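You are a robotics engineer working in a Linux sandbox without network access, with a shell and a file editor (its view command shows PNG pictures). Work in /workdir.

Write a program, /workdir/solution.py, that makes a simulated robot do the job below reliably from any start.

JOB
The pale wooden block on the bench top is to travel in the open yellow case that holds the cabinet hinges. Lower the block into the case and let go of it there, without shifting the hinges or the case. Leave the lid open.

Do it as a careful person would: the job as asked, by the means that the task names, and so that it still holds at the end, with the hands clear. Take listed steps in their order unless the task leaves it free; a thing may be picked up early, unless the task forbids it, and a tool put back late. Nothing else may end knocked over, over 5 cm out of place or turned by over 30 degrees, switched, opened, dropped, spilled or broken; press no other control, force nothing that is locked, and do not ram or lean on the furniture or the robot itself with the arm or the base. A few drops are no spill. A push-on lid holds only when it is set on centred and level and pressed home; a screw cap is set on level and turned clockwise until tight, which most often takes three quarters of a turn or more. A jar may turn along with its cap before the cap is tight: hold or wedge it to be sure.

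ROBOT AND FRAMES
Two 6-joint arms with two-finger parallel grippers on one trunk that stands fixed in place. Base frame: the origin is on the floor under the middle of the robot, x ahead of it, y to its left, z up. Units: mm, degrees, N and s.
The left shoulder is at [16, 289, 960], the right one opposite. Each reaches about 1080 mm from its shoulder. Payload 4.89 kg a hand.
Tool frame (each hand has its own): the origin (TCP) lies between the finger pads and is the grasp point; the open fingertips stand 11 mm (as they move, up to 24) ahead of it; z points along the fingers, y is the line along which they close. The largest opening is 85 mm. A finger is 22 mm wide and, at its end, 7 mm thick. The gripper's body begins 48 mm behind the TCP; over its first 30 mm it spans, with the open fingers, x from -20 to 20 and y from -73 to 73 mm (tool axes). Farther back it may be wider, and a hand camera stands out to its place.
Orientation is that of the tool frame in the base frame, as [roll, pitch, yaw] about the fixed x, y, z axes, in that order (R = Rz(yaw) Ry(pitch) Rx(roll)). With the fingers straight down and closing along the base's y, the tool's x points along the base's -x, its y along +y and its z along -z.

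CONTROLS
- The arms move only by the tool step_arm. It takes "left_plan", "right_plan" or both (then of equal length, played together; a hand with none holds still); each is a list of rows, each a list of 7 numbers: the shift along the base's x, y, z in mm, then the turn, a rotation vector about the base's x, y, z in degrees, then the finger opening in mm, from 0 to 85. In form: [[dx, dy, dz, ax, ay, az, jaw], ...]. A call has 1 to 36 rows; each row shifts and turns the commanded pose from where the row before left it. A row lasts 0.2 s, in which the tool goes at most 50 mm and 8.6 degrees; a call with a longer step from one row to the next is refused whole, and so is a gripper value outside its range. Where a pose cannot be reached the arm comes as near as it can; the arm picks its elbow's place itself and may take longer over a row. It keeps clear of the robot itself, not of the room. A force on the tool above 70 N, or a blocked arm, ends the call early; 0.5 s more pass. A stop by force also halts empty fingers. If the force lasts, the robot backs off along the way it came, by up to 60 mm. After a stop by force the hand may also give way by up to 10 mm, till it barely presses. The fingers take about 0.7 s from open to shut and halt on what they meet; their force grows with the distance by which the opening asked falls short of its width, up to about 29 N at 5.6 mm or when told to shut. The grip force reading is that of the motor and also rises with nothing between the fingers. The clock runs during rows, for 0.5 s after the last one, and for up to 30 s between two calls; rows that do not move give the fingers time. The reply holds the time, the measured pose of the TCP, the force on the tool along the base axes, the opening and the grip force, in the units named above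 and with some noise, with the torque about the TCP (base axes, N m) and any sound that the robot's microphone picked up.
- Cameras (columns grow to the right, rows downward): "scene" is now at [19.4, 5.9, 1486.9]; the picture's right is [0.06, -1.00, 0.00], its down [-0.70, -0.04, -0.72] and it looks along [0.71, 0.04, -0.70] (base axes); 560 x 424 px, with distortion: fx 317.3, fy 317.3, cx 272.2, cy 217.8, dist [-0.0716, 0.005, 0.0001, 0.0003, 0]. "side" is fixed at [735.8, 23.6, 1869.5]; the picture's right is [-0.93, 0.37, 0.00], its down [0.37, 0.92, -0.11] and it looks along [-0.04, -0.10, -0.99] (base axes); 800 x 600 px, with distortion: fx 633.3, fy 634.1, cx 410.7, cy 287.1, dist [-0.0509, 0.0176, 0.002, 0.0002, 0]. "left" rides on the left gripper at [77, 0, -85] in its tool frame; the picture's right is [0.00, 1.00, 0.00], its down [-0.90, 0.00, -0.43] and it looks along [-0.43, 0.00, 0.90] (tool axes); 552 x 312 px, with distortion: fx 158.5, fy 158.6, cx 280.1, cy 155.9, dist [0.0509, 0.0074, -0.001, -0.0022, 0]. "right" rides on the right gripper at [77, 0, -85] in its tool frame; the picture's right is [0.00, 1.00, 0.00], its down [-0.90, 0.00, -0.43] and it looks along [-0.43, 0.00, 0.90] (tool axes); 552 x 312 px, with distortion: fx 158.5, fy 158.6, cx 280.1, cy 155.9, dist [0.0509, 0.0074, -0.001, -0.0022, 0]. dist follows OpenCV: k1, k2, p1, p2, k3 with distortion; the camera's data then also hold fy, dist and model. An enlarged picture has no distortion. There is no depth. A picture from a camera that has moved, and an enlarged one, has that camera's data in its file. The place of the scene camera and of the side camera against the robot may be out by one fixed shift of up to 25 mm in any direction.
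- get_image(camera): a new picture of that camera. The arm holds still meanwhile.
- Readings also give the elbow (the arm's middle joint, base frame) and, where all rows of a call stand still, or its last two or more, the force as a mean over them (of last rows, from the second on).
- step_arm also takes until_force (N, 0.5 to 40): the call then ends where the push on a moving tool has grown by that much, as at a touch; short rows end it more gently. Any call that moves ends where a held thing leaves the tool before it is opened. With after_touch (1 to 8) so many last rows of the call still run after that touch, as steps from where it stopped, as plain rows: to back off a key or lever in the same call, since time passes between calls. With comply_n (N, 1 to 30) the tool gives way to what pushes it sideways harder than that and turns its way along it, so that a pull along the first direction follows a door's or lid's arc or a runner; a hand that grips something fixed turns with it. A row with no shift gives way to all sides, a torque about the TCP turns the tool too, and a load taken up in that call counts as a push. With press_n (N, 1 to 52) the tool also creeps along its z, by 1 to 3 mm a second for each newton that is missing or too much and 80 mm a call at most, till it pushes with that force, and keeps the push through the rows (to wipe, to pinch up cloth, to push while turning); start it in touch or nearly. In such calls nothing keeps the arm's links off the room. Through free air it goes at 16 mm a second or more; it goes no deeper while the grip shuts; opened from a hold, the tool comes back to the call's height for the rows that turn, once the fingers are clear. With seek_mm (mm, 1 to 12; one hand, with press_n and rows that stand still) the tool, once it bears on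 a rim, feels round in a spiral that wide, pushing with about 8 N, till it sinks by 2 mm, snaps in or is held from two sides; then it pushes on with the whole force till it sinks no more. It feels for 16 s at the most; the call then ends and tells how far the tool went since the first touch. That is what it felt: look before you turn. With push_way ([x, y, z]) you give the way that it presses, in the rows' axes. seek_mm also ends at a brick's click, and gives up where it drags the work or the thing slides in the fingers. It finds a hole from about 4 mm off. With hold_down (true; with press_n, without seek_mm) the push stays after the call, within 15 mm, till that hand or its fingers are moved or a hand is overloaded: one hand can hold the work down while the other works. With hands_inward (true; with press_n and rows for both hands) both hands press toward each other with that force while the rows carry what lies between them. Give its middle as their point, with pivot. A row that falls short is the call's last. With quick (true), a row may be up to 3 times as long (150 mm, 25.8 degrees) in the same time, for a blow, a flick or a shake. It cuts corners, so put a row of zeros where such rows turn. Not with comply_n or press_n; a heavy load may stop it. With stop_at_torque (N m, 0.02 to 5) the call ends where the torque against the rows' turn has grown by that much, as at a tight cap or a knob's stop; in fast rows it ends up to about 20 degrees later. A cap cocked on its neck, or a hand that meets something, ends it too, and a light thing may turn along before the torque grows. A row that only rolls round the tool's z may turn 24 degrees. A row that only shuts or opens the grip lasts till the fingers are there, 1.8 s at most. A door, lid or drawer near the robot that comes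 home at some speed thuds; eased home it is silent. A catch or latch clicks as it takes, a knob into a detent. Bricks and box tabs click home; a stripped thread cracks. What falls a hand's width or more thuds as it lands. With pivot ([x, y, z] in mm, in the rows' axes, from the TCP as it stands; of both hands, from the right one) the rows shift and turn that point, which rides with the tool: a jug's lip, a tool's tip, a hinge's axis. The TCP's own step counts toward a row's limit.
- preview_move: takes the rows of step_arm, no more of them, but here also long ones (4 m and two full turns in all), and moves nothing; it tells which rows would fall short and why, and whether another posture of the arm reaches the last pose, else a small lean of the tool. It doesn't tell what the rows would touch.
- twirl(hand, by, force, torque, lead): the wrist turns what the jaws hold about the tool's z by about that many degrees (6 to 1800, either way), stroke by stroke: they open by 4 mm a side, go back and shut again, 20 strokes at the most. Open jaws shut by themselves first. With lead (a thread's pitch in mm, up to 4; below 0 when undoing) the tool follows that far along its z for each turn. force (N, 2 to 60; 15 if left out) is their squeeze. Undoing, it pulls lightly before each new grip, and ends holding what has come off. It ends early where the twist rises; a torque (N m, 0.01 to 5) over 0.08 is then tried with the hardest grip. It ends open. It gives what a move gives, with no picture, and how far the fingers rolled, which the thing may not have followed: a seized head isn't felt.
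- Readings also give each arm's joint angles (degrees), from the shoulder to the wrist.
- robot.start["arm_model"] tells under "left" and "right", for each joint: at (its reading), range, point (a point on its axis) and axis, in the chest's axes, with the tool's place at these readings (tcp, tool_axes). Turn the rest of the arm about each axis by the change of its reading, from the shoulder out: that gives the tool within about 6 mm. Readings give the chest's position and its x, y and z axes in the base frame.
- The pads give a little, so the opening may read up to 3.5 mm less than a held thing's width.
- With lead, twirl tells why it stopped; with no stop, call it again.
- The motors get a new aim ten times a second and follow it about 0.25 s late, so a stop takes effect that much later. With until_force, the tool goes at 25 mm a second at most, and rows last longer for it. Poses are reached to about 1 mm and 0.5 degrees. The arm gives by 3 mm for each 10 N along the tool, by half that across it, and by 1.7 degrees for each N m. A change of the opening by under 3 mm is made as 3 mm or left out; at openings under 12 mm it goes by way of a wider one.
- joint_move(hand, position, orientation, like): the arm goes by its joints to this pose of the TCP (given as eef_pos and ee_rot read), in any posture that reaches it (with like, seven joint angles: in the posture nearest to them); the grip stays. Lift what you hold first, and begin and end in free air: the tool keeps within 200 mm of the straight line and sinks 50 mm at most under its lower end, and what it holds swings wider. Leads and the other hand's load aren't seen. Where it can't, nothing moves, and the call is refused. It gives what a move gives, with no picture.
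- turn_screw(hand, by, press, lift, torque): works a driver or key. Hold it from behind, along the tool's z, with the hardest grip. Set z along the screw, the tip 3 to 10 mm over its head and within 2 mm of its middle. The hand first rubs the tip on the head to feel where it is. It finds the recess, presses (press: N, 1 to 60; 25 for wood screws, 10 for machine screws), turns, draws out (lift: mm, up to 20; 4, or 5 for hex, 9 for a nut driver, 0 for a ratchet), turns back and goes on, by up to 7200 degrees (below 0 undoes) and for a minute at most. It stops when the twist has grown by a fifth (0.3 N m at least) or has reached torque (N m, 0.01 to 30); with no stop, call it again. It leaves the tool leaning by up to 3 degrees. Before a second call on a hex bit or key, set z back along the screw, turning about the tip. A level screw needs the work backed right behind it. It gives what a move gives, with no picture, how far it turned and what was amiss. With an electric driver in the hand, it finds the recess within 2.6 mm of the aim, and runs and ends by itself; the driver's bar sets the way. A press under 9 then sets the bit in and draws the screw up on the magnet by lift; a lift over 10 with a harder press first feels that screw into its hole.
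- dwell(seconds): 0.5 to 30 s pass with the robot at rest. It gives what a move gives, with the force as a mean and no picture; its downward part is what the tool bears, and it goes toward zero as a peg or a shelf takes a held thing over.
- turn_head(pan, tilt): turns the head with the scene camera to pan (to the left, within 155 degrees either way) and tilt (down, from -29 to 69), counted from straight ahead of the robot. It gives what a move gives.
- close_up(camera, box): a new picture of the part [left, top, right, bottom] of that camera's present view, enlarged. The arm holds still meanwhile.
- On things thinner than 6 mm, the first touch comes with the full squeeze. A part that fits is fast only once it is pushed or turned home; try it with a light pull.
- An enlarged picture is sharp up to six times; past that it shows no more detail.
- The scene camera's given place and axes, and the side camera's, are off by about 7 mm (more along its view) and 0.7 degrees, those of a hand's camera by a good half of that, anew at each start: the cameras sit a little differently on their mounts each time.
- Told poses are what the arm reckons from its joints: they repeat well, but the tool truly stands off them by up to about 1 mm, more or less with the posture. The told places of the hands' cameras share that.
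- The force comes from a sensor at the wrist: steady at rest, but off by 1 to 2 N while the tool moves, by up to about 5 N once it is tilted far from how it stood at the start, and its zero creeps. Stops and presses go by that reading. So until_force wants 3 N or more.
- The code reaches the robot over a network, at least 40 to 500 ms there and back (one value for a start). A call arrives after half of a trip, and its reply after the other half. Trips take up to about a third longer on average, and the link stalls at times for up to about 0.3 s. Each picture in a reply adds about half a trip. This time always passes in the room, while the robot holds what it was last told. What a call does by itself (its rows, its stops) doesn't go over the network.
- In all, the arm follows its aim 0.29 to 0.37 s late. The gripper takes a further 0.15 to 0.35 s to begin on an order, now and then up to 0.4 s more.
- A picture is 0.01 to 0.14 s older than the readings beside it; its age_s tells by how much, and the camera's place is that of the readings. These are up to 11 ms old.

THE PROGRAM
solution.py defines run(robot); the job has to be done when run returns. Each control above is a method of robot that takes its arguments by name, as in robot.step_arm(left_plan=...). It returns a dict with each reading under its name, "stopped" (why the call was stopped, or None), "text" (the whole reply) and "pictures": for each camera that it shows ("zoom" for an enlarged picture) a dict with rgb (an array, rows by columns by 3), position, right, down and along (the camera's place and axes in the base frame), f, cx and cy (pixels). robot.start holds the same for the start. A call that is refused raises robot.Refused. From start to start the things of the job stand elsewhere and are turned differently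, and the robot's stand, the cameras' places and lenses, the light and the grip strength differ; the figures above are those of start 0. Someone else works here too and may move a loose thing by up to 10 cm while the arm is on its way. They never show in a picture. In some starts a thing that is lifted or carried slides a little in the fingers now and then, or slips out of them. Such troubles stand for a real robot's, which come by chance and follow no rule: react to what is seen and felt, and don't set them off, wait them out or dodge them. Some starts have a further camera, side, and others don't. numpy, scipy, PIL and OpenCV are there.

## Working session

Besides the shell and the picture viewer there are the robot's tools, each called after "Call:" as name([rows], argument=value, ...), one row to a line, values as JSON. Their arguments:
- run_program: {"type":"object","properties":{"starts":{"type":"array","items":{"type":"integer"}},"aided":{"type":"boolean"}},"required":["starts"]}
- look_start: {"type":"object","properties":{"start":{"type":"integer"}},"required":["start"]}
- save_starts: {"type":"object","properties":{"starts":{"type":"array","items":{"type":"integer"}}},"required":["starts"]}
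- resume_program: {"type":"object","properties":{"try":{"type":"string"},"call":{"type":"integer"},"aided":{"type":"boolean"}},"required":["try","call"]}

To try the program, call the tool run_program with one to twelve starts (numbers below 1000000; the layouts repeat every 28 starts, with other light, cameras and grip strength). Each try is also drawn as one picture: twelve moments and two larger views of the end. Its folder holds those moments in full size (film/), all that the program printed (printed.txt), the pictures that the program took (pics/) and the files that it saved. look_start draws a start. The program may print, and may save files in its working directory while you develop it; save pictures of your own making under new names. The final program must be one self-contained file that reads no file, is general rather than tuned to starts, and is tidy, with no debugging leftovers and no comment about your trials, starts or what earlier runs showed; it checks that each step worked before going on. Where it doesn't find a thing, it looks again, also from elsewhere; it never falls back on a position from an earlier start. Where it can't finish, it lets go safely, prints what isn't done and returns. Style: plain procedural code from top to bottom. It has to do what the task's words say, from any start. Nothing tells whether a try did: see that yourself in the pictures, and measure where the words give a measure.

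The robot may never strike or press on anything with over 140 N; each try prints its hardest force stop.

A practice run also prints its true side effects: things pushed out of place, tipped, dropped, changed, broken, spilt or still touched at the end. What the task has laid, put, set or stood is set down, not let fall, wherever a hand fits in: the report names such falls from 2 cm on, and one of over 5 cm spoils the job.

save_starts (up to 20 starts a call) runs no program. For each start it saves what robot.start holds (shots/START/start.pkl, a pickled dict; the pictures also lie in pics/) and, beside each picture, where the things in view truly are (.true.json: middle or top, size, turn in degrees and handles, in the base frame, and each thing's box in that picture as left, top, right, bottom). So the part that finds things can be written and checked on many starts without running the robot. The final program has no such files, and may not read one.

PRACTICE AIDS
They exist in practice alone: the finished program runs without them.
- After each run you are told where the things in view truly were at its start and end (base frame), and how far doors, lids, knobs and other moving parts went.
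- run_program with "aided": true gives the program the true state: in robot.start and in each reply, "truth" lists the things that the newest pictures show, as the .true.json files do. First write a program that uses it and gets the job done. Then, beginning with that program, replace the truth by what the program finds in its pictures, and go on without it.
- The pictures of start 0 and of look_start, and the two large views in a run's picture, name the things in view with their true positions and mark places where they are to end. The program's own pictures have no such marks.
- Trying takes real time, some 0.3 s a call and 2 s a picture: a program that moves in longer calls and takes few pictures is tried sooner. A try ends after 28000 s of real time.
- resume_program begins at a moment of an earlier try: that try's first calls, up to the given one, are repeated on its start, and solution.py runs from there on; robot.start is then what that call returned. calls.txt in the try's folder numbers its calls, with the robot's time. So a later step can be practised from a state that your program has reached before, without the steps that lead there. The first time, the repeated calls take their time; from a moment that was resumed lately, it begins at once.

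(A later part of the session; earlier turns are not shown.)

```bash
cd /workdir; cat dev/p3_act.py
```

```text
def note(*values):  # dev
    text = [np.array2string(np.round(v, 1), suppress_small=True, max_line_width=999) if isinstance(v, np.ndarray) else f"{v:.2f}" if isinstance(v, float) else str(v) for v in values]  # dev
    open("log.txt", "a").write(" ".join(" ".join(text).split()) + "\n")  # dev
# ---------------------------------------------------------------- moving

def hand_pose(world, hand):
    """A hand's measured pose."""
    axes = Rotation.from_euler("xyz", world["state"][hand + "_ee_rot"], degrees=True).as_matrix()
    heading, lean, dip = Rotation.from_matrix(axes * [1, -1, -1]).as_euler("ZXY", degrees=True)
    return np.array([*world["state"][hand + "_eef_pos"], heading, -dip, lean])


def rows_along(waypoints, jaw, pace):
    """Rows for step_arm through the waypoints, easing in and out, with pace mm to a row."""
    legs = np.diff(waypoints, axis=0)
    effort = np.maximum(np.linalg.norm(legs[:, :3], axis=1) / pace, np.abs(legs[:, 3:]).sum(1) / 7.5) + 1e-6
    shares = np.ones(int(effort.sum()) + 2)
    shares[[0, -1]] = 0.5
    marks = np.r_[0, np.cumsum(shares)] * effort.sum() / shares.sum()
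    poses = np.stack([np.interp(marks, np.r_[0, np.cumsum(effort)], column) for column in waypoints.T], 1)
    axes = tool_axes(poses)
    turns = Rotation.from_matrix(axes[1:] @ axes[:-1].transpose(0, 2, 1)).as_rotvec(degrees=True)
    return np.c_[np.diff(poses[:, :3], axis=0), turns, np.full(len(turns), jaw)].tolist()


def play(world, hand, rows, **options):
    """Run rows on one arm. Tells whether they all ran."""
    robot = world["robot"]
    for first in range(0, len(rows), 36):
        try:
            reply = world["state"] = robot.step_arm(**{hand + "_plan": rows[first:first + 36]}, **options)
        except robot.Refused:
            note("REFUSED", __import__("sys").exc_info()[1])  # dev
            return False
        note("  play", hand[0], hand_pose(world, hand), *[np.array(reply[hand + k]) for k in ("_width", "_ft_force")], reply["time_s"], ("STOP " + reply["stopped"][:110]) if reply["stopped"] else "", "SHORT" * ("out of reach" in reply["text"]), *[line for line in reply["text"].split("\n") if "sound" in line or "heard" in line or "microphone" in line])  # dev
        if reply["stopped"] or "out of reach" in reply["text"]:
            return False
    return True


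def arrived(world, hand, goal, within=3.0):
    """Whether a hand stands at a pose."""
    pose = hand_pose(world, hand)
    turn = Rotation.from_matrix(tool_axes(pose) @ tool_axes(goal).T).magnitude()
    return np.linalg.norm(pose[:3] - goal[:3]) < within and np.degrees(turn) < 2.5


def move(world, hand, *goals, pace=30.0, **options):
    """Move a hand straight from pose to pose. Tells whether it went all the way."""
    waypoints = np.array([unwound(world["arms"][hand], pose) for pose in (hand_pose(world, hand), *goals)])
    return play(world, hand, rows_along(waypoints, world["jaw"][hand], pace), **options)


def travel(world, hand, goal, load=None):
    """Move a hand, and its load if it has one, round the obstacles to a pose or as near as it reaches. Tells whether it did."""
    arm, shape, pace = world["arms"][hand], HAND_SHAPE, 45.0
    if load:
        sagged = box_shape(load["size"]) - load["grip"][:3] - [0, 0, 20]
        shape, pace = np.r_[shape, sagged @ tool_axes(load["grip"])], 30.0
    poses = route(arm, world["heights"], hand_pose(world, hand), goal, shape)
    if not play(world, hand, rows_along(poses, world["jaw"][hand], pace)):
        return False
    return arrived(world, hand, poses[-1]) or (move(world, hand, poses[-1]) and arrived(world, hand, poses[-1], 6.0))


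def feel_down(world, hand, goal, beyond=0.0):
    """Go slowly down to a pose and so far beyond it, until a touch. Tells whether it touched.

    A stop above the pose counts only if it comes again. A held block is then pressed a little
    harder, which levels it in the fingers where it has touched with one end.
    """
    arm, jaw, force = world["arms"][hand], world["jaw"][hand], 4.0
    goal = unwound(arm, goal)
    for _ in range(5):
        start = unwound(arm, hand_pose(world, hand))
        near = goal + (start - goal) * 20 / max(start[2] - goal[2], 20)
        rows = rows_along(np.array([start, near]), jaw, 8.0) if start[2] > near[2] + 1 else []
        rows += rows_along(np.array([near if rows else start, goal, shifted(goal, z=-beyond)]), jaw, 2.5)
        if play(world, hand, rows, until_force=force):
            return False
        height = hand_pose(world, hand)[2]
        if start[2] - height < 2 or height - goal[2] < 3 or (jaw == 0 and not holds(world, hand)):
            break
        force = 8.0 if jaw == 0 and height - goal[2] < 40 else 4.0
    return True


def set_jaw(world, hand, opening):
    """Open or shut a gripper and wait for it."""
    world["jaw"][hand] = opening
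    play(world, hand, [[0, 0, 0, 0, 0, 0, opening]] * 2)


def holds(world, hand):
    """Whether the shut fingers stand on something as thick as the block."""
    return world["jaw"][hand] == 0 and world["state"][hand + "_width"] > 30


def rise(world, hand, by):
    """Lift a hand straight up, as far as it reaches."""
    arm, pose = world["arms"][hand], hand_pose(world, hand)
    heights = [z for z in np.linspace(by, 0, 12) if reachable(arm, raised(arm, pose, z), 1.0)]
    top = raised(arm, pose, max(heights, default=0.0))
    return move(world, hand, top, drawn_in(arm, shifted(top, z=pose[2] + by - top[2])), pace=15.0)


def park(world, hand):
    """Take an empty hand back beside the trunk, out of the head's view."""
    goal = np.array([400.0, 540.0 * SIDE[hand], 1260.0, 180.0, 0.0, 0.0])
    return arrived(world, hand, goal, 10.0) or travel(world, hand, goal) or travel(world, hand, goal)


def reach_out(world, hand, goal, opening):
    """Park the other hand and bring this one, empty, to a pose. Tells whether it got there."""
    park(world, "right" if hand == "left" else "left")
    world["jaw"][hand] = opening
    return travel(world, hand, goal)


# ---------------------------------------------------------------- looking

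def hand_picture(world, hand):
    """A new picture from a hand's camera, with its place corrected as far as that is known."""
    picture = world["robot"].get_image(camera=hand)["pictures"][hand]
    position = picture["position"] + tool_axes(hand_pose(world, hand)) @ world["camera shift"][hand]
    return prepare(dict(picture, position=position), world["state"][hand + "_width"])


def head_pictures(world, pan):
    """With the arms parked, the head's whole view and enlarged views of the bench in it."""
    robot = world["robot"]
    for hand in SIDE:
        park(world, hand)
    world["state"] = robot.turn_head(pan=pan, tilt=36)
    whole = prepare(robot.get_image(camera="scene")["pictures"]["scene"])
    rows, columns = whole["rgb"].shape[:2]
    enlarged = []
    for side in (270, -230):
        corners = project(whole, grid([620, 1120], [side - 300, side + 300], [BENCH_Z, BENCH_Z + 160]))[0]
        low = np.clip(corners.min(0), 0, [columns - 120, rows - 90])
        high = np.clip(corners.max(0), low + [120, 90], [columns, rows])
        reply = robot.close_up(camera="scene", box=[int(value) for value in (*low, *high)])
        enlarged.append(prepare(reply["pictures"]["zoom"]))
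    return whole, enlarged


def view_case(world, case, back):
    """A picture into the case from so far before its middle, by the hand that gets there best."""
    views = []
    for hand, side in SIDE.items():
        wanted = shifted(case, -back, 140 * side, 1110 - case[2], yaw=-90 * side, pitch=30)
        pose = drawn_in(world["arms"][hand], wanted)
        views.append((np.linalg.norm(pose - wanted) + 40 * (hand == "right"), hand, pose))
    _, hand, pose = min(views, key=lambda view: view[0])
    reach_out(world, hand, pose, 85.0)
    return hand_picture(world, hand)


def locate_case(world):
    """Find the case and its hinges, and keep the head's pictures, lined up with the case. Tells whether it did."""
    for pan, back in ((4, 45), (-25, 80), (30, 20)):
        whole, enlarged = head_pictures(world, pan)
        guess = spot_case(whole)
        if guess is None:
            continue
        guess[:2] -= camera_error(whole, guess)[:2]
        world["heights"] = obstacle_heights([], guess)
        picture = view_case(world, guess, back)
        case, score = find_case(picture, guess, 104, 30)
        hinges = find_hinges(picture, case)
        note("case", guess[:2], case, score, "hinges", len(hinges), np.sort(hinges[:, 0])[15:16])  # dev
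        if score > 0.25 and len(hinges) > 15 and np.sort(hinges[:, 0])[15] > -CASE[0] / 2 + WALL + 60:
            error = camera_error(whole, case)
            note("head error", error)  # dev
            head = [dict(view, position=view["position"] + error) for view in enlarged]
            world.update(case=case, hinges=hinges, head=head, views=[], heights=obstacle_heights([], case))
            return True
    return False


def map_bench(world, picture, block, size):
    """Refine the map of obstacles with a hand's picture of the block and what stands around it."""
    if not world["views"]:
        world["views"] = [(without_box(view, block, size), 4) for view in world["head"]]
    world["views"].append((without_box(picture, block, size), 1))
    world["heights"] = obstacle_heights(world["views"], world["case"])
    np.save(f"heights{world['state']['time_s']:.0f}.npy", world["heights"].astype(np.int16))  # dev


def bench_places(world, middle, half_x, half_y):
    """Places on the bench around a middle, outside the case."""
    places = grid(middle[0] + span(half_x, 7), middle[1] + span(half_y, 7), [BENCH_Z])
    inside = local(world["case"], places)
    return places[(np.abs(inside[:, 1]) > CASE[1] / 2 + 15) | (inside[:, 0] < -CASE[0] / 2 - 15)]


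def best_stance(picture, places):
    """The block near the places, in the stance that fits best: its pose, its stance and its score."""
    fits = []
    for stance in BLOCK:
        pose, score = find_block(picture, places, stance)
        note("  stance", stance, pose, score)  # dev
        fits.append((pose, stance, score))
    return max(fits, key=lambda fit: fit[2] + 0.03 * (fit[1] == "on edge"))


def view_from_above(world, place):
    """A picture of the bench around a place, from high above."""
    hand = "left" if place[1] > -100 else "right"
    pose = drawn_in(world["arms"][hand], [place[0] + 20, place[1], 1190, 180, 0, 0])
    pose[4] = -np.degrees(np.arctan2(place[0] + 20 - pose[0], 450))
    reach_out(world, hand, pose, 85.0)
    return hand_picture(world, hand)


def locate_block(world, last_seen):
    """Find the block on the bench and map the things around it. Gives its pose and stance, or None."""
    if last_seen is None:
        places = bench_places(world, [870, 0], 260, 640)
        fits = [find_block(picture, places, "on edge") for picture in world["head"]]
        note("head fits", *[value for fit in fits for value in fit])  # dev
        hints = [pose for pose, score in sorted(fits, key=lambda fit: -fit[1]) if score > 0.4]
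    else:
        hints = [last_seen]
    for hint in hints + list(grid([740, 960], [300, -50, -450])):
        picture = view_from_above(world, hint)
        block, stance, score = best_stance(picture, bench_places(world, hint, 150, 220))
        note("above", hint[:2], block, stance, score)  # dev
        doubted = any(np.linalg.norm(block[:2] - place[:2]) < 40 for place in world["mistaken"])
        if score > (0.6 if doubted else 0.42):
            map_bench(world, picture, block, BLOCK[stance])
            return block, stance
    return None


def look_at_grip(world, load, just_gripped=False):
    """Look how the block sits in the fingers, and keep that grip. Gives the picture without the block.

    The fingers centre the block, so an offset to the side is the camera's own error. So is one in
    height, as long as the block still stands where it was gripped.
    """
    hand = load["hand"]
    picture, pose = hand_picture(world, hand), hand_pose(world, hand)
    seen, score = fit_grip(picture, pose, load["size"], load["grip"])
    note("closed" if just_gripped else "grip", (seen - load["grip"])[:3], seen[[0, 2, 4]], score)  # dev
    if score > 0.2:
        error = (seen - load["grip"]) * [0, 1, just_gripped, 0, 0, 0]
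        shift = error[:3] @ tool_axes(seen)
        load["grip"] = seen - error
        world["camera shift"][hand] += shift
        picture["position"] += tool_axes(pose) @ shift
    return without_box(picture, block_in(pose, load["grip"]), load["size"])


def follow_case(world, picture):
    """Find the case again, where it was or where it has been moved to. Gives how far off that is, or None."""
    near, far = (find_case(picture, world["case"], shift, turn) for shift, turn in ((16, 3), (112, 15)))
    case, score = far if far[1] > near[1] + 0.05 else near
    note("case held", (near[0] - world["case"])[[0, 1, 3]], near[1], (far[0] - world["case"])[[0, 1, 3]], far[1])  # dev
    if score < 0.4:
        return None
    distance = np.linalg.norm(case[:2] - world["case"][:2])
    world.update(case=case, heights=obstacle_heights(world["views"], case) if distance > 20 else world["heights"])
    return distance


def lies_in_case(world, load):
    """Whether the block is seen on the case's floor where it was let go, from there or from another side."""
    stood, case = load["stood"], world["case"]
    toppled = stood + shifted(case, x=-20, z=(BLOCK["flat"][2] - BLOCK["on edge"][2]) / 2) - case
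    for again in (False, True):
        picture = view_case(world, case, 60) if again else hand_picture(world, load["hand"])
        fits = [fit_nearby(picture, stood, BLOCK["on edge"], 6), fit_nearby(picture, toppled, BLOCK["flat"], 10)]
        note("check", local(stood, fits[0][0]), fits[0][1], fits[1][1])  # dev
        if max(score for _, score in fits) > 0.3:
            return True
    return False


# ---------------------------------------------------------------- the job

def hover_over(world, block, stance):
    """Bring a hand over the block and look until both agree. Gives the block, the hand, its pose and grip, or None."""
    size = BLOCK[stance]
    grasp = choose_grasp(world, block, stance)
    for _ in range(4):
        if grasp is None:
            break
        hand, pose, _ = grasp
        note("grasp", hand, pose, overlap(world["heights"], pose, HAND_SHAPE))  # dev
        if not reach_out(world, hand, shifted(pose, z=110), min(size[1] + 32, 85.0)):
            world["failed"].append(pose)
            break
        picture = hand_picture(world, hand)
        seen, score = find_block(picture, bench_places(world, block, 112, 112), stance)
        note("hover", seen, score)  # dev
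        if score < 0.45:
            world["mistaken"].append(block)
            break
        steady = np.linalg.norm(seen[:2] - block[:2]) < 18 and abs(half_turn(seen[3] - block[3])) < 6
        block = seen
        map_bench(world, picture, block, size)
        grasp = choose_grasp(world, block, stance)
        if steady and grasp and grasp[0] == hand and np.cos(np.radians(grasp[1][3] - pose[3])) > 0.9:
            note("final grasp", hand, grasp[1], overlap(world["heights"], grasp[1], HAND_SHAPE))  # dev
            return block, *grasp
    return None


def straddle(world, hand, pose, block, stance):
    """Lower the open fingers to either side of the block. Tells whether they got there."""
    if not travel(world, hand, shifted(pose, z=90)) or feel_down(world, hand, shifted(pose, z=CLEAR_OF_BLOCK)):
        world["failed"].append(pose)
        return False
    seen, score = find_block(hand_picture(world, hand), bench_places(world, block, 70, 70), stance)
    along, across, _ = local(block, seen)
    note("low", local(block, seen), half_turn(seen[3] - block[3]), score)  # dev
    if score < 0.35 or abs(along) > 15 or abs(across) > 7 or abs(half_turn(seen[3] - block[3])) > 7:
        return False
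    pose = pose + shifted(block, y=across) - block
    if feel_down(world, hand, pose) or not arrived(world, hand, pose, 5.0):
        world["failed"].append(pose)
        return False
    return True


def let_go(world, hand, clearance):
    """Open the fingers a little and draw them straight up."""
    opening = min(world["state"][hand + "_width"] + 8, 85.0)
    set_jaw(world, hand, opening)
    if world["state"][hand + "_width"] < opening - 2:
        set_jaw(world, hand, opening)
    rise(world, hand, clearance)


def pick(world, block, stance):
    """Take the block and lift it. Gives the load, or None."""
    found = hover_over(world, block, stance)
    if found is None:
        return None
    block, hand, pose, grip = found
    if not straddle(world, hand, pose, block, stance):
        rise(world, hand, CLEAR_OF_RIM)
        return None
    set_jaw(world, hand, 0.0)
    if abs(world["state"][hand + "_width"] - BLOCK[stance][1]) > 6:
        world["failed"].append(pose)
        let_go(world, hand, CLEAR_OF_RIM)
        return None
    load = {"hand": hand, "size": BLOCK[stance], "grip": grip, "from": hand_pose(world, hand)}
    look_at_grip(world, load, just_gripped=True)
    if stance != "on edge":
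        x, _, z, _, tilt, _ = load["grip"]
        load.update(size=BLOCK[stance][::-1], grip=np.array([z, 0, -x, 0, tilt - 90, 0]))
    rise(world, hand, CLEAR_OF_BLOCK)
    return load


def set_down(world, load, place, clearance, leeway):
    """From so far above a place, lower the block until it touches. Tells whether it let go of it there.

    It doesn't if the touch comes higher up than the leeway allows: the block is then on top of something.
    """
    hand = load["hand"]
    goal = hand_for(place, load["grip"])
    top = raised(world["arms"][hand], goal, clearance)
    if not holds(world, hand) or not move(world, hand, top, pace=15.0):
        return False
    touched = feel_down(world, hand, goal, 20.0)
    if not holds(world, hand):
        return False
    look_at_grip(world, load)
    block = block_in(hand_pose(world, hand), load["grip"])
    gap = block[2] - place[2]
    note("set down", touched, "hand", hand_pose(world, hand)[2] - goal[2], "gap", gap)  # dev
    if touched and gap < leeway:
        load["stood"] = np.r_[block[:2], place[2:]]
        let_go(world, hand, CLEAR_OF_RIM)
        return True
    move(world, hand, top, pace=15.0)
    return False


def put_in_case(world, load, seat):
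    """Carry the block over the case, line it up there and stand it on the floor. Tells whether it did."""
    hand = load["hand"]
    for _ in range(3):
        if seat is None or not holds(world, hand):
            return False
        if not travel(world, hand, raised(world["arms"][hand], hand_for(seat, load["grip"]), CLEAR_OF_RIM), load):
            return False
        distance = follow_case(world, look_at_grip(world, load))
        seat = None if distance is None else seat_in_case(world, hand, load["grip"])
        if seat is not None and distance < 20:
            note("seat", seat, local(world["case"], seat))  # dev
            places = (shifted(seat, y=-toward_wall * SIDE[hand]) for toward_wall in (0, 6))
            return any(set_down(world, load, place, CLEAR_OF_RIM, 4.5) for place in places)
    return False


def put_on_bench(world, load):
    """Stand the block on the bench for a new grip; failing that, put it back where it was taken."""
    hand, shunned = load["hand"], []
    while holds(world, hand) and len(shunned) < 3:
        rest = choose_rest(world, load, shunned)
        note("rest", rest)  # dev
        if rest is None:
            break
        if travel(world, hand, hand_for(shifted(rest, z=CLEAR_OF_BLOCK), load["grip"]), load):
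            look_at_grip(world, load)
            set_down(world, load, rest, CLEAR_OF_BLOCK, 17.0)
        shunned.append(rest)
    if holds(world, hand):
        travel(world, hand, shifted(load["from"], z=CLEAR_OF_BLOCK), load)
        pose = hand_pose(world, hand)
        feel_down(world, hand, shifted(pose, z=load["from"][2] - pose[2]), 20.0)
        let_go(world, hand, CLEAR_OF_RIM)


def stow_block(world):
    """Do the job. Gives what stood in the way, or None if it is done."""
    if not locate_case(world):
        return "no yellow case with room beside its hinges was found"
    last_seen = None
    for _ in range(ATTEMPTS):
        found = locate_block(world, last_seen)
        if found is None:
            return "the block wasn't found on the bench, nor seen to stand in the case"
        last_seen, stance = found
        load = pick(world, last_seen, stance)
        if load is None:
            continue
        on_edge = load["size"][2] == BLOCK["on edge"][2]
        seat = seat_in_case(world, load["hand"], load["grip"]) if on_edge else None
        if seat is not None and put_in_case(world, load, seat) and lies_in_case(world, load):
            return None
        put_on_bench(world, load)
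        last_seen = hand_pose(world, load["hand"])
        if seat is not None and not locate_case(world):
            return "the block wasn't seen to stand in the case, which shows no room for another attempt"
    return f"the block isn't in the case after {ATTEMPTS} attempts"


def run(robot):
    world = {"robot": robot, "state": robot.start, "arms": {hand: arm_geometry(robot.start, hand) for hand in SIDE},
             "jaw": {hand: 85.0 for hand in SIDE}, "camera shift": {hand: np.zeros(3) for hand in SIDE},
             "heights": np.full((len(MAP_X), len(MAP_Y)), BENCH_Z), "failed": [], "mistaken": []}
    trouble = stow_block(world)
    for hand in SIDE:
        park(world, hand)
    print(f"Not done: {trouble}." if trouble else "Done: the block is in the case, beside the hinges.")
```

```bash
cd /workdir; cat dev/p1_vision.py
```

```text
"""Put the pale wooden block into the open yellow case, beside the hinges.

Lengths are in mm and angles in degrees, in the base frame.
A box's pose is [x, y, z, yaw, pitch, roll] of its middle.
A hand's pose is [x, y, z, heading, tilt, lean] of its TCP: the heading is the way that its camera
side faces, the tilt swings the fingers that way and the lean swings them sideways.
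A grip is a hand's pose in the frame of the block that it holds.
"""
import cv2
import numpy as np
from scipy import ndimage
from scipy.spatial.transform import Rotation

BENCH_Z = 880.0
CASE = np.array([240.0, 340.0, 85.0])
LID = np.array([235.0, 330.0, 10.0])
LID_ON_CASE = np.array([148.0, 0.0, 160.0])
WALL = 10.0
FLOOR_Z = BENCH_Z + 5
RIM_Z = BENCH_Z + CASE[2]
BLOCK = {"on edge": np.array([160.0, 38.0, 70.0]),
         "flat": np.array([160.0, 70.0, 38.0]),
         "on end": np.array([70.0, 38.0, 160.0])}

SIDE = {"left": 1, "right": -1}
# The block is held across its width, 9 mm in from a face. Unless it is on edge, it is held at a
# slant, from which a quarter turn takes it from flat to on end, and from on end to on edge.
GRIPS = {"on edge": np.array([[0, 0, 26, 0, tilt, 0] for tilt in range(0, 50, 5)], float),
         "flat": np.array([[0, 0, 10, 0, 45, 0]], float),
         "on end": np.array([[-26, 0, 0, 0, 50, 0]], float)}
MAX_TILT = 43.0
CLEAR_OF_BLOCK = 45.0
CLEAR_OF_RIM = 115.0
CARRY_Z = 1060.0
SPARE_LENGTH = 4.0
ATTEMPTS = 10
GLARE = 88.0
MAP_X, MAP_Y, MAP_CELL = np.arange(480.0, 1250.0, 10.0), np.arange(-800.0, 800.0, 10.0), 10.0
# Corners of the open gripper, its camera and the wrist, in the tool frame.
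HAND_SHAPE = np.array([[x, y * side, z] for side in (-1, 0, 1) for x, y, z in [
    (-11, 42, 18), (11, 42, 18), (-14, 66, -33), (14, 66, -33), (-20, 72, -75), (20, 72, -75),
    (-57, 22, -90), (-40, 38, -115), (40, 38, -115), (62, 16, -88), (96, 16, -88),
    (-42, 40, -160), (42, 40, -160), (-55, 55, -215), (55, 55, -215)]], float)


# ---------------------------------------------------------------- geometry

def grid(*axes):
    """Every combination of the given values, one to a row."""
    return np.stack(np.meshgrid(*axes, indexing="ij"), -1).reshape(-1, len(axes)).astype(float)


def span(half, step):
    """Values from -half to half that include zero."""
    return step * np.arange(-(half // step), half // step + 1)


def box_axes(poses):
    """Rotation matrices of box poses."""
    angles = np.asarray(poses)[..., [3, 5, 4]] * [1, 1, -1]
    return Rotation.from_euler("ZXY", angles, degrees=True).as_matrix()


def tool_axes(poses):
    """Rotation matrices of hand poses."""
    return box_axes(poses) * [1, -1, -1]


def shifted(poses, x=0.0, y=0.0, z=0.0, yaw=0.0, pitch=0.0):
    """Poses moved along their own level axes and turned."""
    poses = np.array(poses, float)
    cos, sin = np.cos(np.radians(poses[..., 3])), np.sin(np.radians(poses[..., 3]))
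    change = np.broadcast_arrays(x * cos - y * sin, x * sin + y * cos, z, yaw, pitch, 0.0)
    return poses + np.stack(change, -1)


def local(pose, points):
    """Points in the frame of a box's pose."""
    return (np.asarray(points)[..., :3] - pose[:3]) @ box_axes(pose)


def hand_for(blocks, grips):
    """Hand poses that bring a held block to the given upright poses."""
    x, y, z, _, tilt, _ = np.moveaxis(grips, -1, 0)
    return shifted(blocks, x, y, z, pitch=tilt)


def block_in(pose, grips):
    """The poses of a block that a hand at this pose holds with these grips."""
    blocks = shifted(pose, pitch=-grips[..., 4])
    blocks[..., :3] -= np.einsum("...ij,...j->...i", box_axes(blocks), grips[..., :3])
    return blocks


def half_turn(angle):
    """An angle between undirected lines, from -90 to 90."""
    return (angle + 90) % 180 - 90


def project(picture, points):
    """Pixels of points, and whether the picture covers them."""
    rays = points - picture["position"]
    depth = rays @ picture["along"]
    x = rays @ picture["right"] / np.maximum(depth, 1.0)
    y = rays @ picture["down"] / np.maximum(depth, 1.0)
    k1, k2, p1, p2, k3 = picture.get("dist", np.zeros(5))
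    r2 = np.minimum(x * x + y * y, 5.0)
    gain = 1 + r2 * (k1 + r2 * (k2 + r2 * k3))
    u = picture["cx"] + picture["f"] * (x * gain + 2 * p1 * x * y + p2 * (r2 + 2 * x * x))
    v = picture["cy"] + picture.get("fy", picture["f"]) * (y * gain + 2 * p2 * x * y + p1 * (r2 + 2 * y * y))
    rows, columns = picture["rgb"].shape[:2]
    covered = (depth > 20) & (r2 < 5) & (u > 1) & (u < columns - 2) & (v > 1) & (v < rows - 2)
    return np.stack([u, v], -1), covered


def sample(image, pixels):
    """An image's interpolated values at pixels."""
    flat = pixels.reshape(-1, 2).astype(np.float32)
    table = np.pad(flat, ((0, -len(flat) % 1024), (0, 0))).reshape(-1, 1024, 2)
    values = cv2.remap(image, table, None, cv2.INTER_LINEAR, borderMode=cv2.BORDER_REPLICATE)
    return values.reshape((-1,) + image.shape[2:])[:len(flat)].reshape(pixels.shape[:-1] + image.shape[2:])


# ---------------------------------------------------------------- seeing

def prepare(picture, opening=None):
    """Add Lab colours to a picture, and for each pixel the height up to which the gripper hides things."""
    lab = cv2.cvtColor(picture["rgb"].astype(np.float32) / 255, cv2.COLOR_RGB2Lab)
    v, u = np.indices(lab.shape[:2])
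    x, y = (u - picture["cx"]) / picture["f"], (v - picture["cy"]) / picture["f"]
    palm = fingers = np.zeros(x.shape, bool)
    if opening is not None:
        palm = y > 0.57
        fingers = (np.abs(x) > opening / 280) & (y > np.maximum(0.09, 0.65 * np.abs(x) - opening / 400 - 0.04))
    top = np.float32(picture["position"][2])
    return dict(picture, lab=lab, hidden=top * (palm | fingers), hidden_by_palm=top * palm)


def without_box(picture, pose, size):
    """The picture with what lies behind a box marked as hidden."""
    corners = pose[:3] + grid(*[[-length / 2 - 5, length / 2 + 5] for length in size]) @ box_axes(pose).T
    hull = cv2.convexHull(project(picture, corners)[0].astype(np.int32))
    box = cv2.fillConvexPoly(np.zeros_like(picture["hidden"]), hull, corners[:, 2].max())
    return dict(picture, hidden=np.maximum(picture["hidden"], box))


def in_sight(picture, points):
    """Pixels of points, and whether the picture shows them."""
    pixels, covered = project(picture, points)
    return pixels, covered & (sample(picture["hidden"], pixels) < points[..., 2])


def outline(picture, poses, size, count):
    """The outlines of boxes, by pose, edge and point: pixels, outward normals, and whether they show."""
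    axes = box_axes(poses)
    eye = np.einsum("nij,ni->nj", axes, picture["position"] - poses[:, :3])
    edges, on_outline = [], []
    for along, a, b in grid([0, 1, 2], [-1, 1], [-1, 1]).astype(int):
        i, j = (along + 1) % 3, (along + 2) % 3
        edge = np.zeros((count, 3))
        edge[:, along], edge[:, i], edge[:, j] = np.linspace(-0.8, 0.8, count), a, b
        edges.append(edge * size / 2)
        on_outline.append((a * eye[:, i] > size[i] / 2) != (b * eye[:, j] > size[j] / 2))
    on_outline = np.stack(on_outline, 1)
    chosen = np.argsort(~on_outline, axis=1, kind="stable")[:, :6]
    points = np.array(edges)[chosen] @ axes.transpose(0, 2, 1)[:, None] + poses[:, None, None, :3]
    pixels, seen = in_sight(picture, points)
    normal = np.gradient(pixels, axis=2)[..., ::-1] * [1, -1]
    normal /= np.linalg.norm(normal, axis=-1, keepdims=True) + 1e-9
    middle = project(picture, poses[:, None, None, :3])[0]
    normal *= np.sign(np.sum(normal * (pixels - middle), -1, keepdims=True))
    return pixels, normal, seen & np.take_along_axis(on_outline, chosen, 1)[..., None]


def climb(score, pose, steps, rounds):
    """Improve a pose by trying every mix of the steps around it, halving them where none helps."""
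    mixes = grid(*[[0, -1, 1]] * len(steps))
    for _ in range(12 * rounds):
        trials = pose + mixes @ steps
        scores = score(trials)
        best = int(np.argmax(scores))
        pose = trials[best]
        if best == 0:
            steps, rounds = steps / 2, rounds - 1
        if rounds == 0:
            break
    return pose, float(scores[best])


def level_steps(shift, turn):
    """Steps for climb that keep a box level."""
    return np.diag([shift, shift, 0.0, turn, 0.0, 0.0])[[0, 1, 3]]


def bench_colour(picture, middle):
    """The usual Lab colour of the bench around a place."""
    pixels, covered = project(picture, grid(middle[0] + span(150, 10), middle[1] + span(350, 10), [BENCH_Z]))
    colours = sample(picture["lab"], pixels[covered]) if covered.any() else picture["lab"].reshape(-1, 3)
    woody = (colours[:, 2] > 6) & (colours[:, 2] < 38) & (colours[:, 0] > 0.6 * np.percentile(colours[:, 0], 80))
    return np.median(colours[woody] if woody.any() else colours, 0)


def wood_step(inner, outer, bench):
    """From -1 to 1, how much the colours at an edge look like the block: yellower than the bench, or glaring."""
    yellow, beyond, lighter = inner[..., 2], outer[..., 2], inner[..., 0] - outer[..., 0]
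    case_yellow = 0.7 * bench[2] + 25
    glare = np.clip((inner[..., 0] - GLARE) / 5, 0, 1)
    step = np.where(beyond > case_yellow, 0.4 * (beyond - yellow), yellow - np.maximum(beyond, bench[2] - 4))
    step = np.where(glare > 0, np.maximum(step, 0.3 * glare * lighter), step)
    step += 0.15 * np.minimum(np.abs(lighter), 30)
    wooden = np.maximum(np.clip((yellow - bench[2] + 8) / 8, 0, 1), glare * np.clip(yellow / 8, 0, 1))
    return step / (np.abs(step) + 2) * wooden * np.clip((case_yellow + 6 - yellow) / 6, 0, 1)


def any_step(inner, outer):
    """From 0 to 1, how much the colours at an edge differ."""
    step = np.linalg.norm((inner - outer) * np.float32([0.6, 1, 1]), axis=-1)
    return step / (step + 12)


def box_scorer(picture, size, gap, count, bench=None):
    """A function that tells, from 0 to 1, how well poses of a box fit the edges in a picture.

    Given the bench's colour, it asks for the block's wood. Otherwise any change of colour will do.
    """
    image = cv2.GaussianBlur(picture["lab"], (0, 0), max(0.45 * gap, 0.6))
    dv, du = np.gradient(image * np.float32([0.5, 1, 1]), axis=(0, 1))
    direction = np.dstack([(du * du).sum(2), (2 * du * dv).sum(2), (dv * dv).sum(2)])
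    direction /= direction[..., :1] + direction[..., 2:] + 0.05

    def score(poses):
        pixels, normal, seen = outline(picture, poses, size, count)
        inner, outer = sample(image, pixels - gap * normal), sample(image, pixels + gap * normal)
        step = any_step(inner, outer) if bench is None else wood_step(inner, outer, bench)
        aligned = np.sum(sample(direction, pixels) * normal[..., [0, 0, 1]] * normal[..., [0, 1, 1]], -1)
        support = np.where(step > 0, step * aligned ** 2, step)
        share = seen.mean(2)
        edges = np.maximum((support * seen).mean(2) / (share + 1e-6), 0)
        return ((np.sqrt(edges) * share).sum(1) / np.maximum(share.sum(1), 1.0 if bench is None else 3.0)) ** 2

    return score


def find_block(picture, places, stance):
    """The best pose for the block with its foot near one of the places, and its score."""
    size = BLOCK[stance]
    places = places + [0, 0, size[2] / 2]
    pixels, covered = project(picture, places)
    if not covered.any():
        return np.zeros(6), 0.0
    bench = bench_colour(picture, places[covered].mean(0))
    light, _, yellow = sample(cv2.GaussianBlur(picture["lab"], (0, 0), 1.5), pixels).T
    places = places[covered & ((yellow >= min(bench[2], yellow[covered].max())) | (light > GLARE))]
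    scale = picture["f"] / np.median((places - picture["position"]) @ picture["along"])
    rough = box_scorer(picture, size, max(1.5, 6 * scale), 4, bench)
    fine = box_scorer(picture, size, max(1.6, 3 * scale), 12, bench)
    yaws = np.arange(0, 180, 6)
    scores = np.array([rough(np.c_[places, np.tile([yaw, 0, 0], (len(places), 1))]) for yaw in yaws])
    poses = np.c_[places, yaws[scores.argmax(0)], np.zeros((len(places), 2))]
    scores = scores.max(0)
    fits = []
    for _ in range(8):
        pose = poses[np.argmax(scores)]
        scores[np.linalg.norm(places - pose[:3], axis=1) < 15] = -1
        pose = climb(rough, pose, level_steps(3, 3), 1)[0]
        fits.append(climb(fine, pose, level_steps(2, 2), 3))
    return max(fits, key=lambda fit: fit[1])


def yellow_map(picture):
    """How much each pixel has of the case's yellow, from 0 to 1."""
    return np.clip((cv2.GaussianBlur(picture["lab"][..., 2], (0, 0), 0.7) - 22) / 26, 0, 1)


def spot_case(picture):
    """A rough pose of the case, from where the largest yellow patch meets the bench."""
    yellowness = cv2.GaussianBlur(picture["lab"][..., 2], (0, 0), 0.7)
    limit = 0.7 * bench_colour(picture, [850, 0])[2] + 22
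    patches, count = ndimage.label(ndimage.binary_closing(yellowness > limit, iterations=2))
    if count == 0:
        return None
    patch = patches == 1 + np.argmax(np.bincount(patches.ravel())[1:])
    places = grid(np.arange(500, 1300, 8), span(900, 8), [BENCH_Z])
    pixels, covered = project(picture, places)
    places = places[covered & (sample(patch.astype(np.float32), pixels) > 0.5)]
    if len(places) < 300:
        return None
    front = np.percentile(places[:, 0], 2)
    side = np.median(places[places[:, 0] < front + 100, 1])
    return np.array([front + CASE[0] / 2, side, BENCH_Z + CASE[2] / 2, 0, 0, 0])


def case_scorer(picture, gap, count, with_lid):
    """A function that tells, from 0 to 1, how well poses fit the yellow case in the picture."""
    image = cv2.GaussianBlur(yellow_map(picture), (0, 0), 0.45 * gap)

    def score(poses):
        parts = [(poses, CASE)] + [(shifted(poses, *LID_ON_CASE, pitch=80), LID)] * with_lid
        outlines = [outline(picture, boxes, size, count) for boxes, size in parts]
        pixels, normal, seen = (np.concatenate(values, 1) for values in zip(*outlines))
        step = sample(image, pixels - gap * normal) - sample(image, pixels + gap * normal)
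        return (np.maximum(step, 0) * seen).sum((1, 2)) / np.maximum(seen.sum((1, 2)), 1.5 * count)

    return score


def find_case(picture, guess, shift, turn):
    """The best pose of the case within a shift and a turn of the guess, and its score.

    Its height is left free in the fit, to take up the camera's error along its view.
    """
    scale = picture["f"] / np.linalg.norm(guess[:3] - picture["position"])
    rough = case_scorer(picture, max(2.0, 8 * scale), 10, False)
    poses = guess + grid(span(shift, 8), span(shift, 8), [0], span(turn, 3), [0], [0])
    pose = climb(rough, poses[np.argmax(rough(poses))], level_steps(4, 1.5), 2)[0]
    pose, score = climb(case_scorer(picture, 2.5, 30, False), pose, np.diag([2, 2, 2, 0.8, 0, 0])[:4], 4)
    return np.r_[pose[:2], guess[2], pose[3:]], score


def camera_error(picture, case):
    """The shift of a far camera that makes its picture agree with the case's known pose."""
    rough = case_scorer(picture, 3.0, 10, True)
    poses = case + grid(span(64, 8), span(56, 8), span(32, 8), [0], [0], [0])
    pose = climb(case_scorer(picture, 2.0, 20, True), poses[np.argmax(rough(poses))], 4 * np.eye(6)[:3], 3)[0]
    return case[:3] - pose[:3]


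def find_hinges(picture, case):
    """Points of the hinges, in the case's frame: what is grey on its floor and, unlike glare, has sharp edges."""
    xs, ys = span(CASE[0] / 2 - 20, 2), span(CASE[1] / 2 - 20, 2)
    points = grid(xs, ys, [FLOOR_Z + 6 - case[2]])
    pixels, seen = in_sight(picture, case[:3] + points @ box_axes(case).T)
    eye = local(case, picture["position"])
    at_rim = points + (eye - points) * (CASE[2] / 2 - points[0, 2]) / (eye[2] - points[0, 2])
    seen &= np.all(np.abs(at_rim[:, :2]) < CASE[:2] / 2 - 20, 1)
    if not seen.any():
        return points[:0]
    seen = seen.reshape(len(xs), len(ys))
    light, _, yellow = sample(picture["lab"], pixels).T.reshape(3, *seen.shape)
    yellow = ndimage.gaussian_filter(yellow, 0.8)
    grey = seen & (yellow < 0.7 * ndimage.grey_closing(yellow * seen, size=21) - 2)
    sharpness = ndimage.gaussian_gradient_magnitude(light, 0.8)
    edges = sharpness > max(0.2 * np.percentile(sharpness[seen], 99), 2.5 * np.median(sharpness[seen]))
    patches = ndimage.label(ndimage.binary_opening(grey) & ndimage.binary_dilation(edges, iterations=2))[0].ravel()
    return points[(patches > 0) & (np.bincount(patches)[patches] > 80)]


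def fit_grip(picture, pose, size, grip):
    """The grip near the given one with which the hand at this pose is seen to hold the block, and its score."""
    picture = dict(picture, hidden=picture["hidden_by_palm"])
    rough, fine = box_scorer(picture, size, 2.0, 40), box_scorer(picture, size, 1.0, 40)
    grips = grip + grid(span(12, 3), span(6, 1.5), 6 + span(21, 3), [0], [0], [0])
    best = grips[np.argmax(rough(block_in(pose, grips)))]
    return climb(lambda trials: fine(block_in(pose, trials)), best, np.diag([1.5, 0.6, 2, 0, 0, 0])[:3], 3)


def fit_nearby(picture, guess, size, reach):
    """The best level pose of a box within reach of a guess, and its score."""
    x, y, yaw = grid(span(reach, 2), span(reach, 2), span(4, 2)).T
    poses = shifted(guess, x, y, yaw=yaw)
    best = poses[np.argmax(box_scorer(picture, size, 1.8, 40)(poses))]
    return climb(box_scorer(picture, size, 1.0, 40), best, level_steps(1, 1), 2)


def obstacle_heights(views, case):
    """How high things reach over each cell of the bench: the space that no picture shows to be clear."""
    levels = np.arange(BENCH_Z + 10, BENCH_Z + 190, 15)
    points = grid(MAP_X, MAP_Y, levels)
    filled, clear = np.zeros(len(points), bool), np.zeros(len(points), bool)
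    for picture, slack in views:
        bench = bench_colour(picture, case)
        lab = cv2.GaussianBlur(picture["lab"], (0, 0), 1.0)
        tint = lab[..., 2] / (lab[..., 0] + 16) - bench[2] / (bench[0] + 16)
        foreign = ((tint < -0.07) & (lab[..., 0] < 0.75 * bench[0])) | (lab[..., 2] < bench[2] - 23)
        foreign = ndimage.binary_closing(ndimage.binary_opening(foreign), iterations=3)
        foreign = ndimage.binary_dilation(ndimage.binary_fill_holes(foreign), iterations=slack)
        pixels, seen = in_sight(picture, points)
        hit = sample(foreign.astype(np.float32), pixels) > 0.5
        filled |= seen & hit
        clear |= seen & ~hit
    filled, clear = (cells.reshape(len(MAP_X), len(MAP_Y), len(levels)) for cells in (filled, clear))
    standing = filled & ~clear & ~clear[..., :1]
    heights = ndimage.grey_opening(np.where(standing, levels, BENCH_Z).max(2), size=2)
    cells = local(case, grid(MAP_X, MAP_Y, [0])).reshape(len(MAP_X), len(MAP_Y), 3)
    beside, behind = np.abs(cells[..., 1]) < CASE[1] / 2 + 3, cells[..., 0] - CASE[0] / 2
    heights[beside & (behind > -CASE[0] - 55) & (behind < 0)] = RIM_Z
    heights[beside & (behind >= 0) & (behind < 70)] = RIM_Z + LID[0] + 15
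    heights = ndimage.grey_dilation(heights, size=3)
    heights[0] = BENCH_Z
    return heights
```

```bash
cd /workdir; cat runs/013_start118/log.txt | head -60; cat runs/013_start118/calls.txt | sed -n 18,34p | cut -c1-260; ls runs/013_start118/film; cat runs/013_start118/printed.txt | head -30
```

```text
play l [ 399.7 539.9 1260. 180. -0.1 0.2] 85.3 [-0.1 -0.3 0.1] 2.10
play r [ 399.4 -539.2 1260.5 -180. -0.2 -0.2] 85.3 [-0.2 -0.3 0.1] 4.60
play l [ 871.2 73.5 1110.4 -90.2 30.1 -0.2] 85.3 [-0.1 1.2 -0.9] 11.30
case [916. -68.] [914.5 -76. 922.5 0.3 0. 0. ] 0.70 hinges 2876 [-20.]
head error [ -2. -8. -29.]
head fits [918.5 322.5 915. 87.5 0. 0. ] 0.46 [ 832.5 -363. 915. 88. 0. 0. ] 0.25
play l [ 828.9 333.8 1189.4 -179.9 -13.7 0.2] 85.3 [ 0. -0.6 -0.1] 18.20
stance on edge [917. 318. 915. 88. 0. 0.] 0.43
stance flat [1047.5 114. 899. 137. 0. 0. ] 0.22
stance on end [998.5 146. 960. 120. 0. 0. ] 0.19
above [918.5 322.5] [917. 318. 915. 88. 0. 0.] on edge 0.43
grasp left [917. 318. 941. 268. 35. 0.] 143.05
play l [ 916.8 317.9 1051. -92. 35. 0.2] 70.5 [ 0.2 0.7 -1.3] 24.40
hover [917. 322. 915. 87.5 0. 0. ] 0.68
final grasp left [917. 322. 941. 274.5 15. 0. ] 93.75
play l [ 917.4 321.4 1030.6 -85.6 14.9 -0.3] 70.5 [-0.1 0.2 -0.9] 26.80
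play l [916.9 321.9 987.2 -85.5 14.9 0.2] 70.5 [-0.3 0.4 -0.4] 30.60
low [0.5 0.5 0. ] -0.50 0.73
play l [916.8 322. 941. -85.5 14.9 0.2] 70.5 [-0.5 0.1 -0.2] 34.60
play l [916.8 322.4 941.6 -85.6 15.1 0.3] 38.1 [-0.6 0. 1.8] 36.80
closed [-0.8 -2.2 1.5] [-0.8 27.5 15. ] 0.41
play l [917. 322.2 985.2 -85.6 15.1 -0.2] 38.1 [-0.3 0.3 -2.7] 38.60
play l [ 856.8 -45.9 1061.3 -89.5 15. 12. ] 38.1 [-0.5 0.2 -2.2] 42.10
grip [ 2.2 -0.6 2.5] [ 1.5 28.5 15. ] 0.45
case held [-13.2 -14.5 6.4] 0.73 [ -7.8 -61. 6.7] 0.77
seat [840.4 -67.4 920. -83.3 0. 0. ] [-57.8 30. -2.5]
play l [ 840.5 -68.6 1062.8 -83.3 15.2 10.2] 38.1 [ 0.5 0.2 -3.2] 43.70
play l [ 841.1 -68.6 1029.4 -83.4 15. 7.2] 38.1 [-0.2 -0.1 -2.2] 46.10 STOP stopped in row 6 (left hand): the force on the tool changed by as much as was asked; the commanded pose now li
play l [ 840.8 -68.6 1029.3 -83.3 14.9 7.1] 38.1 [-0.8 -0.4 0. ] 47.10 STOP stopped in row 2 (left hand): the force on the tool changed by as much as was asked; the commanded pose now li
grip [-0.4 0.9 5.5] [ 1.1 34. 15. ] 0.43
set down True hand 80.80 gap 75.56
play l [ 840.6 -69. 1063.7 -83.3 15.2 9.5] 38.1 [-0.3 0.2 -3. ] 48.70
play l [ 834.6 -69.4 1069. -83.4 15.2 8.3] 38.1 [ 0. 0.1 -3. ] 49.70
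play l [ 834.8 -69.7 1028.5 -83.3 15. 5.2] 38.1 [-0.3 0. -1.7] 52.40 STOP stopped in row 7 (left hand): the force on the tool changed by as much as was asked; the commanded pose now li
play l [ 834.8 -69.3 1028.7 -83.4 15. 4.9] 38.1 [-0.2 0.3 -2.3] 53.40 STOP stopped in row 2 (left hand): the force on the tool changed by as much as was asked; the commanded pose now li
grip [ 0. -0.2 -0.5] [ 1.1 33.5 15. ] 0.45
set down True hand 74.70 gap 75.32
play l [ 834.6 -69.5 1067.9 -83.3 15. 7.7] 38.1 [ 0.1 -0.1 -2.8] 55.00
rest [841.2 189.5 915. 210. 0. 0. ]
play l [ 840.1 189.2 995.3 -150. 14.7 0.2] 38.1 [-0.4 -0.1 -2.3] 58.60
grip [-0.8 -1.2 5.5] [ 0.4 39. 15. ] 0.32
play l [ 841.5 189.4 998.1 -150. 15.2 0. ] 38.1 [-0.5 0.6 -2.4] 59.80
play l [ 841. 189.6 961.4 -150. 15.2 0. ] 38.1 [ 0.1 0.6 -1.7] 63.10 STOP stopped in row 13 (left hand): the force on the tool changed by as much as was asked; the commanded pose now l
play l [ 841. 189.7 951.3 -149.9 15. -0.1] 38.1 [-0.8 0.1 0.3] 65.20 STOP stopped in row 8 (left hand): the force on the tool changed by as much as was asked; the commanded pose now li
grip [-0.4 0. -3.5] [ 0. 35.5 15. ] 0.33
set down True hand -2.70 gap 0.80
play l [ 841. 189.7 951.3 -149.9 14.9 -0.1] 46.4 [-0.4 0.3 0. ] 66.80
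play l [ 841. 189.7 1065.7 -149.9 14.7 7.8] 46.4 [ 0. 0.4 -0.7] 69.30
play l [ 399.4 539.3 1260.8 -180. 0.1 0.3] 46.4 [ 0.1 -0.5 -0.3] 73.00
play r [ 894.4 -302. 1111.2 89.9 30.1 -0.1] 85.3 [-0.6 -0.2 1.5] 78.60
case [ 940. -163.] [ 911.5 -179.8 922.5 7.7 0. 0. ] 0.67 hinges 2771 [-24.]
head error [-11. -1. -30.]
play r [ 400.1 -540. 1259.6 -179.9 -0.3 0.1] 85.3 [ 0.9 0.2 -0.3] 83.20
play l [ 804. 207.8 1189.8 179.8 -7.6 -0.2] 85.3 [-0.1 0.2 -0.1] 87.30
stance on edge [841. 188.7 915. 29.5 0. 0. ] 0.71
stance flat [931.5 162.7 899. 119.5 0. 0. ] 0.24
stance on end [809.5 156.7 960. 32.5 0. 0. ] 0.24
above [841. 189.7] [841. 188.7 915. 29.5 0. 0. ] on edge 0.71
grasp left [841. 188.7 941. 29.5 40. 0. ] 0.00
play l [ 841.8 187.7 1051.9 29.6 40. 0. ] 70.5 [-0.1 -0.9 0. ] 95.40
18 36.9 s get_image
19 38.6 s step_arm
20 42.1 s step_arm
21 42.1 s get_image
22 43.7 s step_arm
23 46.1 s step_arm
24 47.1 s step_arm
25 47.1 s get_image
26 48.7 s step_arm
27 49.7 s step_arm
28 52.4 s step_arm
29 53.4 s step_arm
30 53.4 s get_image
31 55.0 s step_arm
32 58.6 s step_arm
33 58.6 s get_image
34 59.8 s step_arm
00_0s.png
01_6s.png
02_18s.png
03_31s.png
04_42s.png
05_52s.png
06_65s.png
07_74s.png
08_95s.png
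09_107s.png
10_127s.png
11_136s.png
Done: the block is in the case, beside the hinges.
```

```bash
cd /workdir; cat dev/t14.py; cat dev/t3.py; cat dev/lp.py; cat dev/tr.py; cat dev/log.py; cat dev/build.sh
```

```text
from t3 import *
for s in range(28):
    w,t=make(s);b=np.r_[t['block']['centre'],t['block']['yaw'],0,0]
    h,q,grip=choose_grasp(w,b,'on edge');seat=seat_in_case(w,h,grip);arm=w['arms'][h];load={'hand':h,'grip':grip,'size':BLOCK['on edge']}
    goal=raised(arm,hand_for(seat,grip),CLEAR_OF_RIM) if seat is not None else hand_for(shifted(choose_rest(w,load,[]),z=45),grip)
    shape=np.r_[HAND_SHAPE,(box_shape(load['size'])-grip[:3]-[0,0,20])@tool_axes(grip)];t0=time.time()
    P=route(arm,w['heights'],raised(arm,q,45),goal,shape);dt=time.time()-t0
    low=P[:,2]<1045;side=np.linalg.norm(np.diff(P[:,:2],axis=0),axis=1)
    wide=[int(overlap(ndimage.grey_dilation(w['heights'],size=k),P[5:],shape).max()) for k in (1,5,9)]
    print(s,'relay'*(seat is None),'len',int(np.linalg.norm(np.diff(P[:,:3],axis=0),axis=1).sum()),'low sideways',int(side[low[1:]].sum()),'top',int(P[:,2].max()),'overlap',wide,'unreach',(~reachable(arm,P,2.0)).sum(),round(dt,2))
import sys,time,pickle;sys.path[:0]=['dev','.']
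from solution import *
from tr import truth
np.set_printoptions(suppress=True)
def true_heights(t,case):
    h=obstacle_heights([],case);X,Y=np.meshgrid(MAP_X,MAP_Y,indexing='ij')
    g=np.full(h.shape,BENCH_Z);sx,sy=case[0]+138,case[1]+400
    g[np.hypot(X-sx,Y-sy)<60]=905;g[(abs(X-sx)<55)&(abs(Y-sy)<42)]=1048
    if 'vise handle' in t:
        vx,vy=t['vise handle']['pivot'][:2];g[(X>vx-190)&(X<vx+110)&(abs(Y-vy)<75)]=945;g[(X>vx-70)&(X<vx+110)&(abs(Y-vy)<70)]=1000
    return np.maximum(h,ndimage.grey_dilation(g,size=3))
def make(s):
    d=pickle.load(open(f'shots/{s}/start.pkl','rb'));t=truth(s)
    w={'state':d,'arms':{h:arm_geometry(d,h) for h in SIDE},'case':np.r_[t['case']['top'][:2],922.5,0,0,0],'hinges':grid([-22],span(150,2),[0]),'failed':[]}
    w['heights']=true_heights(t,w['case']);return w,t
if __name__=='__main__':
  for s in range(28):
    w,t=make(s)
    b=np.r_[t['block']['centre'],t['block']['yaw'],0,0];t0=time.time()
    h,q,grip=choose_grasp(w,b,'on edge');seat=seat_in_case(w,h,grip)
    o=''
    if seat is None:
        r=choose_rest(w,{'hand':h,'grip':grip,'size':BLOCK['on edge']},[]);g=choose_grasp(w,r,"on edge");o=f'rest {r.round()} -> {g[0]} {g[1].round()} {seat_in_case(w,g[0],g[2])}'
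    print(s,h,(q-b)[3:].round(),overlap(w['heights'],q,HAND_SHAPE).round(),None if seat is None else ((seat-w['case'])[:2].round(),raised(w['arms'][h],hand_for(seat,grip),CLEAR_OF_RIM)[5]),o,f'{time.time()-t0:.1f}')
import json,cv2,numpy as np,glob,os,sys
sys.path[:0]=['/workdir/dev','/workdir']
from mont import mont
def load(run,n):
    f=glob.glob(f'/workdir/runs/{run}/pics/{n:03d}_*.png')[0]
    p={k:(np.array(v) if isinstance(v,list) else v) for k,v in json.load(open(f[:-4]+'.json')).items()}
    p['rgb']=cv2.imread(f)[:,:,::-1].copy();return p
def hm(run,k=0):
    f=sorted(glob.glob(f'/workdir/runs/{run}/heights*.npy'),key=lambda f:int(f.split('heights')[1][:-4]))[k]
    h=np.load(f);im=cv2.applyColorMap(np.clip((h-880)*1.3,0,255).astype('u1'),cv2.COLORMAP_JET)[::-1,::-1,::-1]
    return cv2.resize(im,None,fx=3.5,fy=3.5,interpolation=0)
import pickle,json,glob,numpy as np
def truth(s):
    out={'hinges':[]}
    for f in glob.glob(f'/workdir/shots/{s}/pics/*.true.json'):
        for t in json.load(open(f))['things']:
            if t['name']=='cleat block': out['block']=t
            elif t['name']=='hinge case' and 'top' in t: out['case']=t
            elif t['name']=='cabinet hinge':
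                if not any(h['centre']==t['centre'] for h in out['hinges']): out['hinges'].append(t)
            else: out[t['name']]=t
    return out
if __name__=='__main__':
  names=set()
  for s in range(40):
    d=pickle.load(open(f'shots/{s}/start.pkl','rb'));t=truth(s);names|=set(t)
    c=np.array(t['case']['top'])
    print(s,'B',t['block']['centre'],t['block']['yaw'],'C',t['case']['top'],t['case']['yaw'],'V',t.get('vise handle',{}).get('pivot'),'side' in d['pictures'],d['pictures']['scene']['f'],d['pictures']['left']['f'],d['pictures']['scene']['rgb'].shape[:2],d['pictures']['left']['rgb'].shape[:2],d['left_ee_rot'],[(int(h['centre'][0]-c[0]),int(h['centre'][1]-c[1]),int(h['yaw'])) for h in t['hinges']])
  print(names)
  for s in range(40):
    t=truth(s)
    for k in t:
      if 'lid' in k: print(s,t[k],t['case']['top']);break
import sys,glob
for r in sys.argv[2:]:
  for d in sorted(glob.glob(f'/workdir/runs/{r}')):
    L=open(d+'/log.txt').read().split('\n');print('==',d.split('/')[-1])
    if sys.argv[1]=='q': L=[l for l in L if not l.startswith(('play','stance')) or 'STOP' in l or 'SHORT' in l or 'sound' in l]
    elif sys.argv[1]!='a': a,b=map(int,sys.argv[1].split(':'));L=L[a:b]
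    import re
    print('\n'.join(re.sub(r'STOP stopped in row (\d+) \(\w+ hand\): the force on the tool changed.*','TOUCH',l)[:200] for l in L))
cd /workdir
cat dev/p1_vision.py dev/p2_plan.py dev/p3_act.py > solution.py
if [ "$1" = final ]; then sed -i '/  # dev$/d' solution.py; fi
python3 -m py_compile solution.py && rm -rf __pycache__
```

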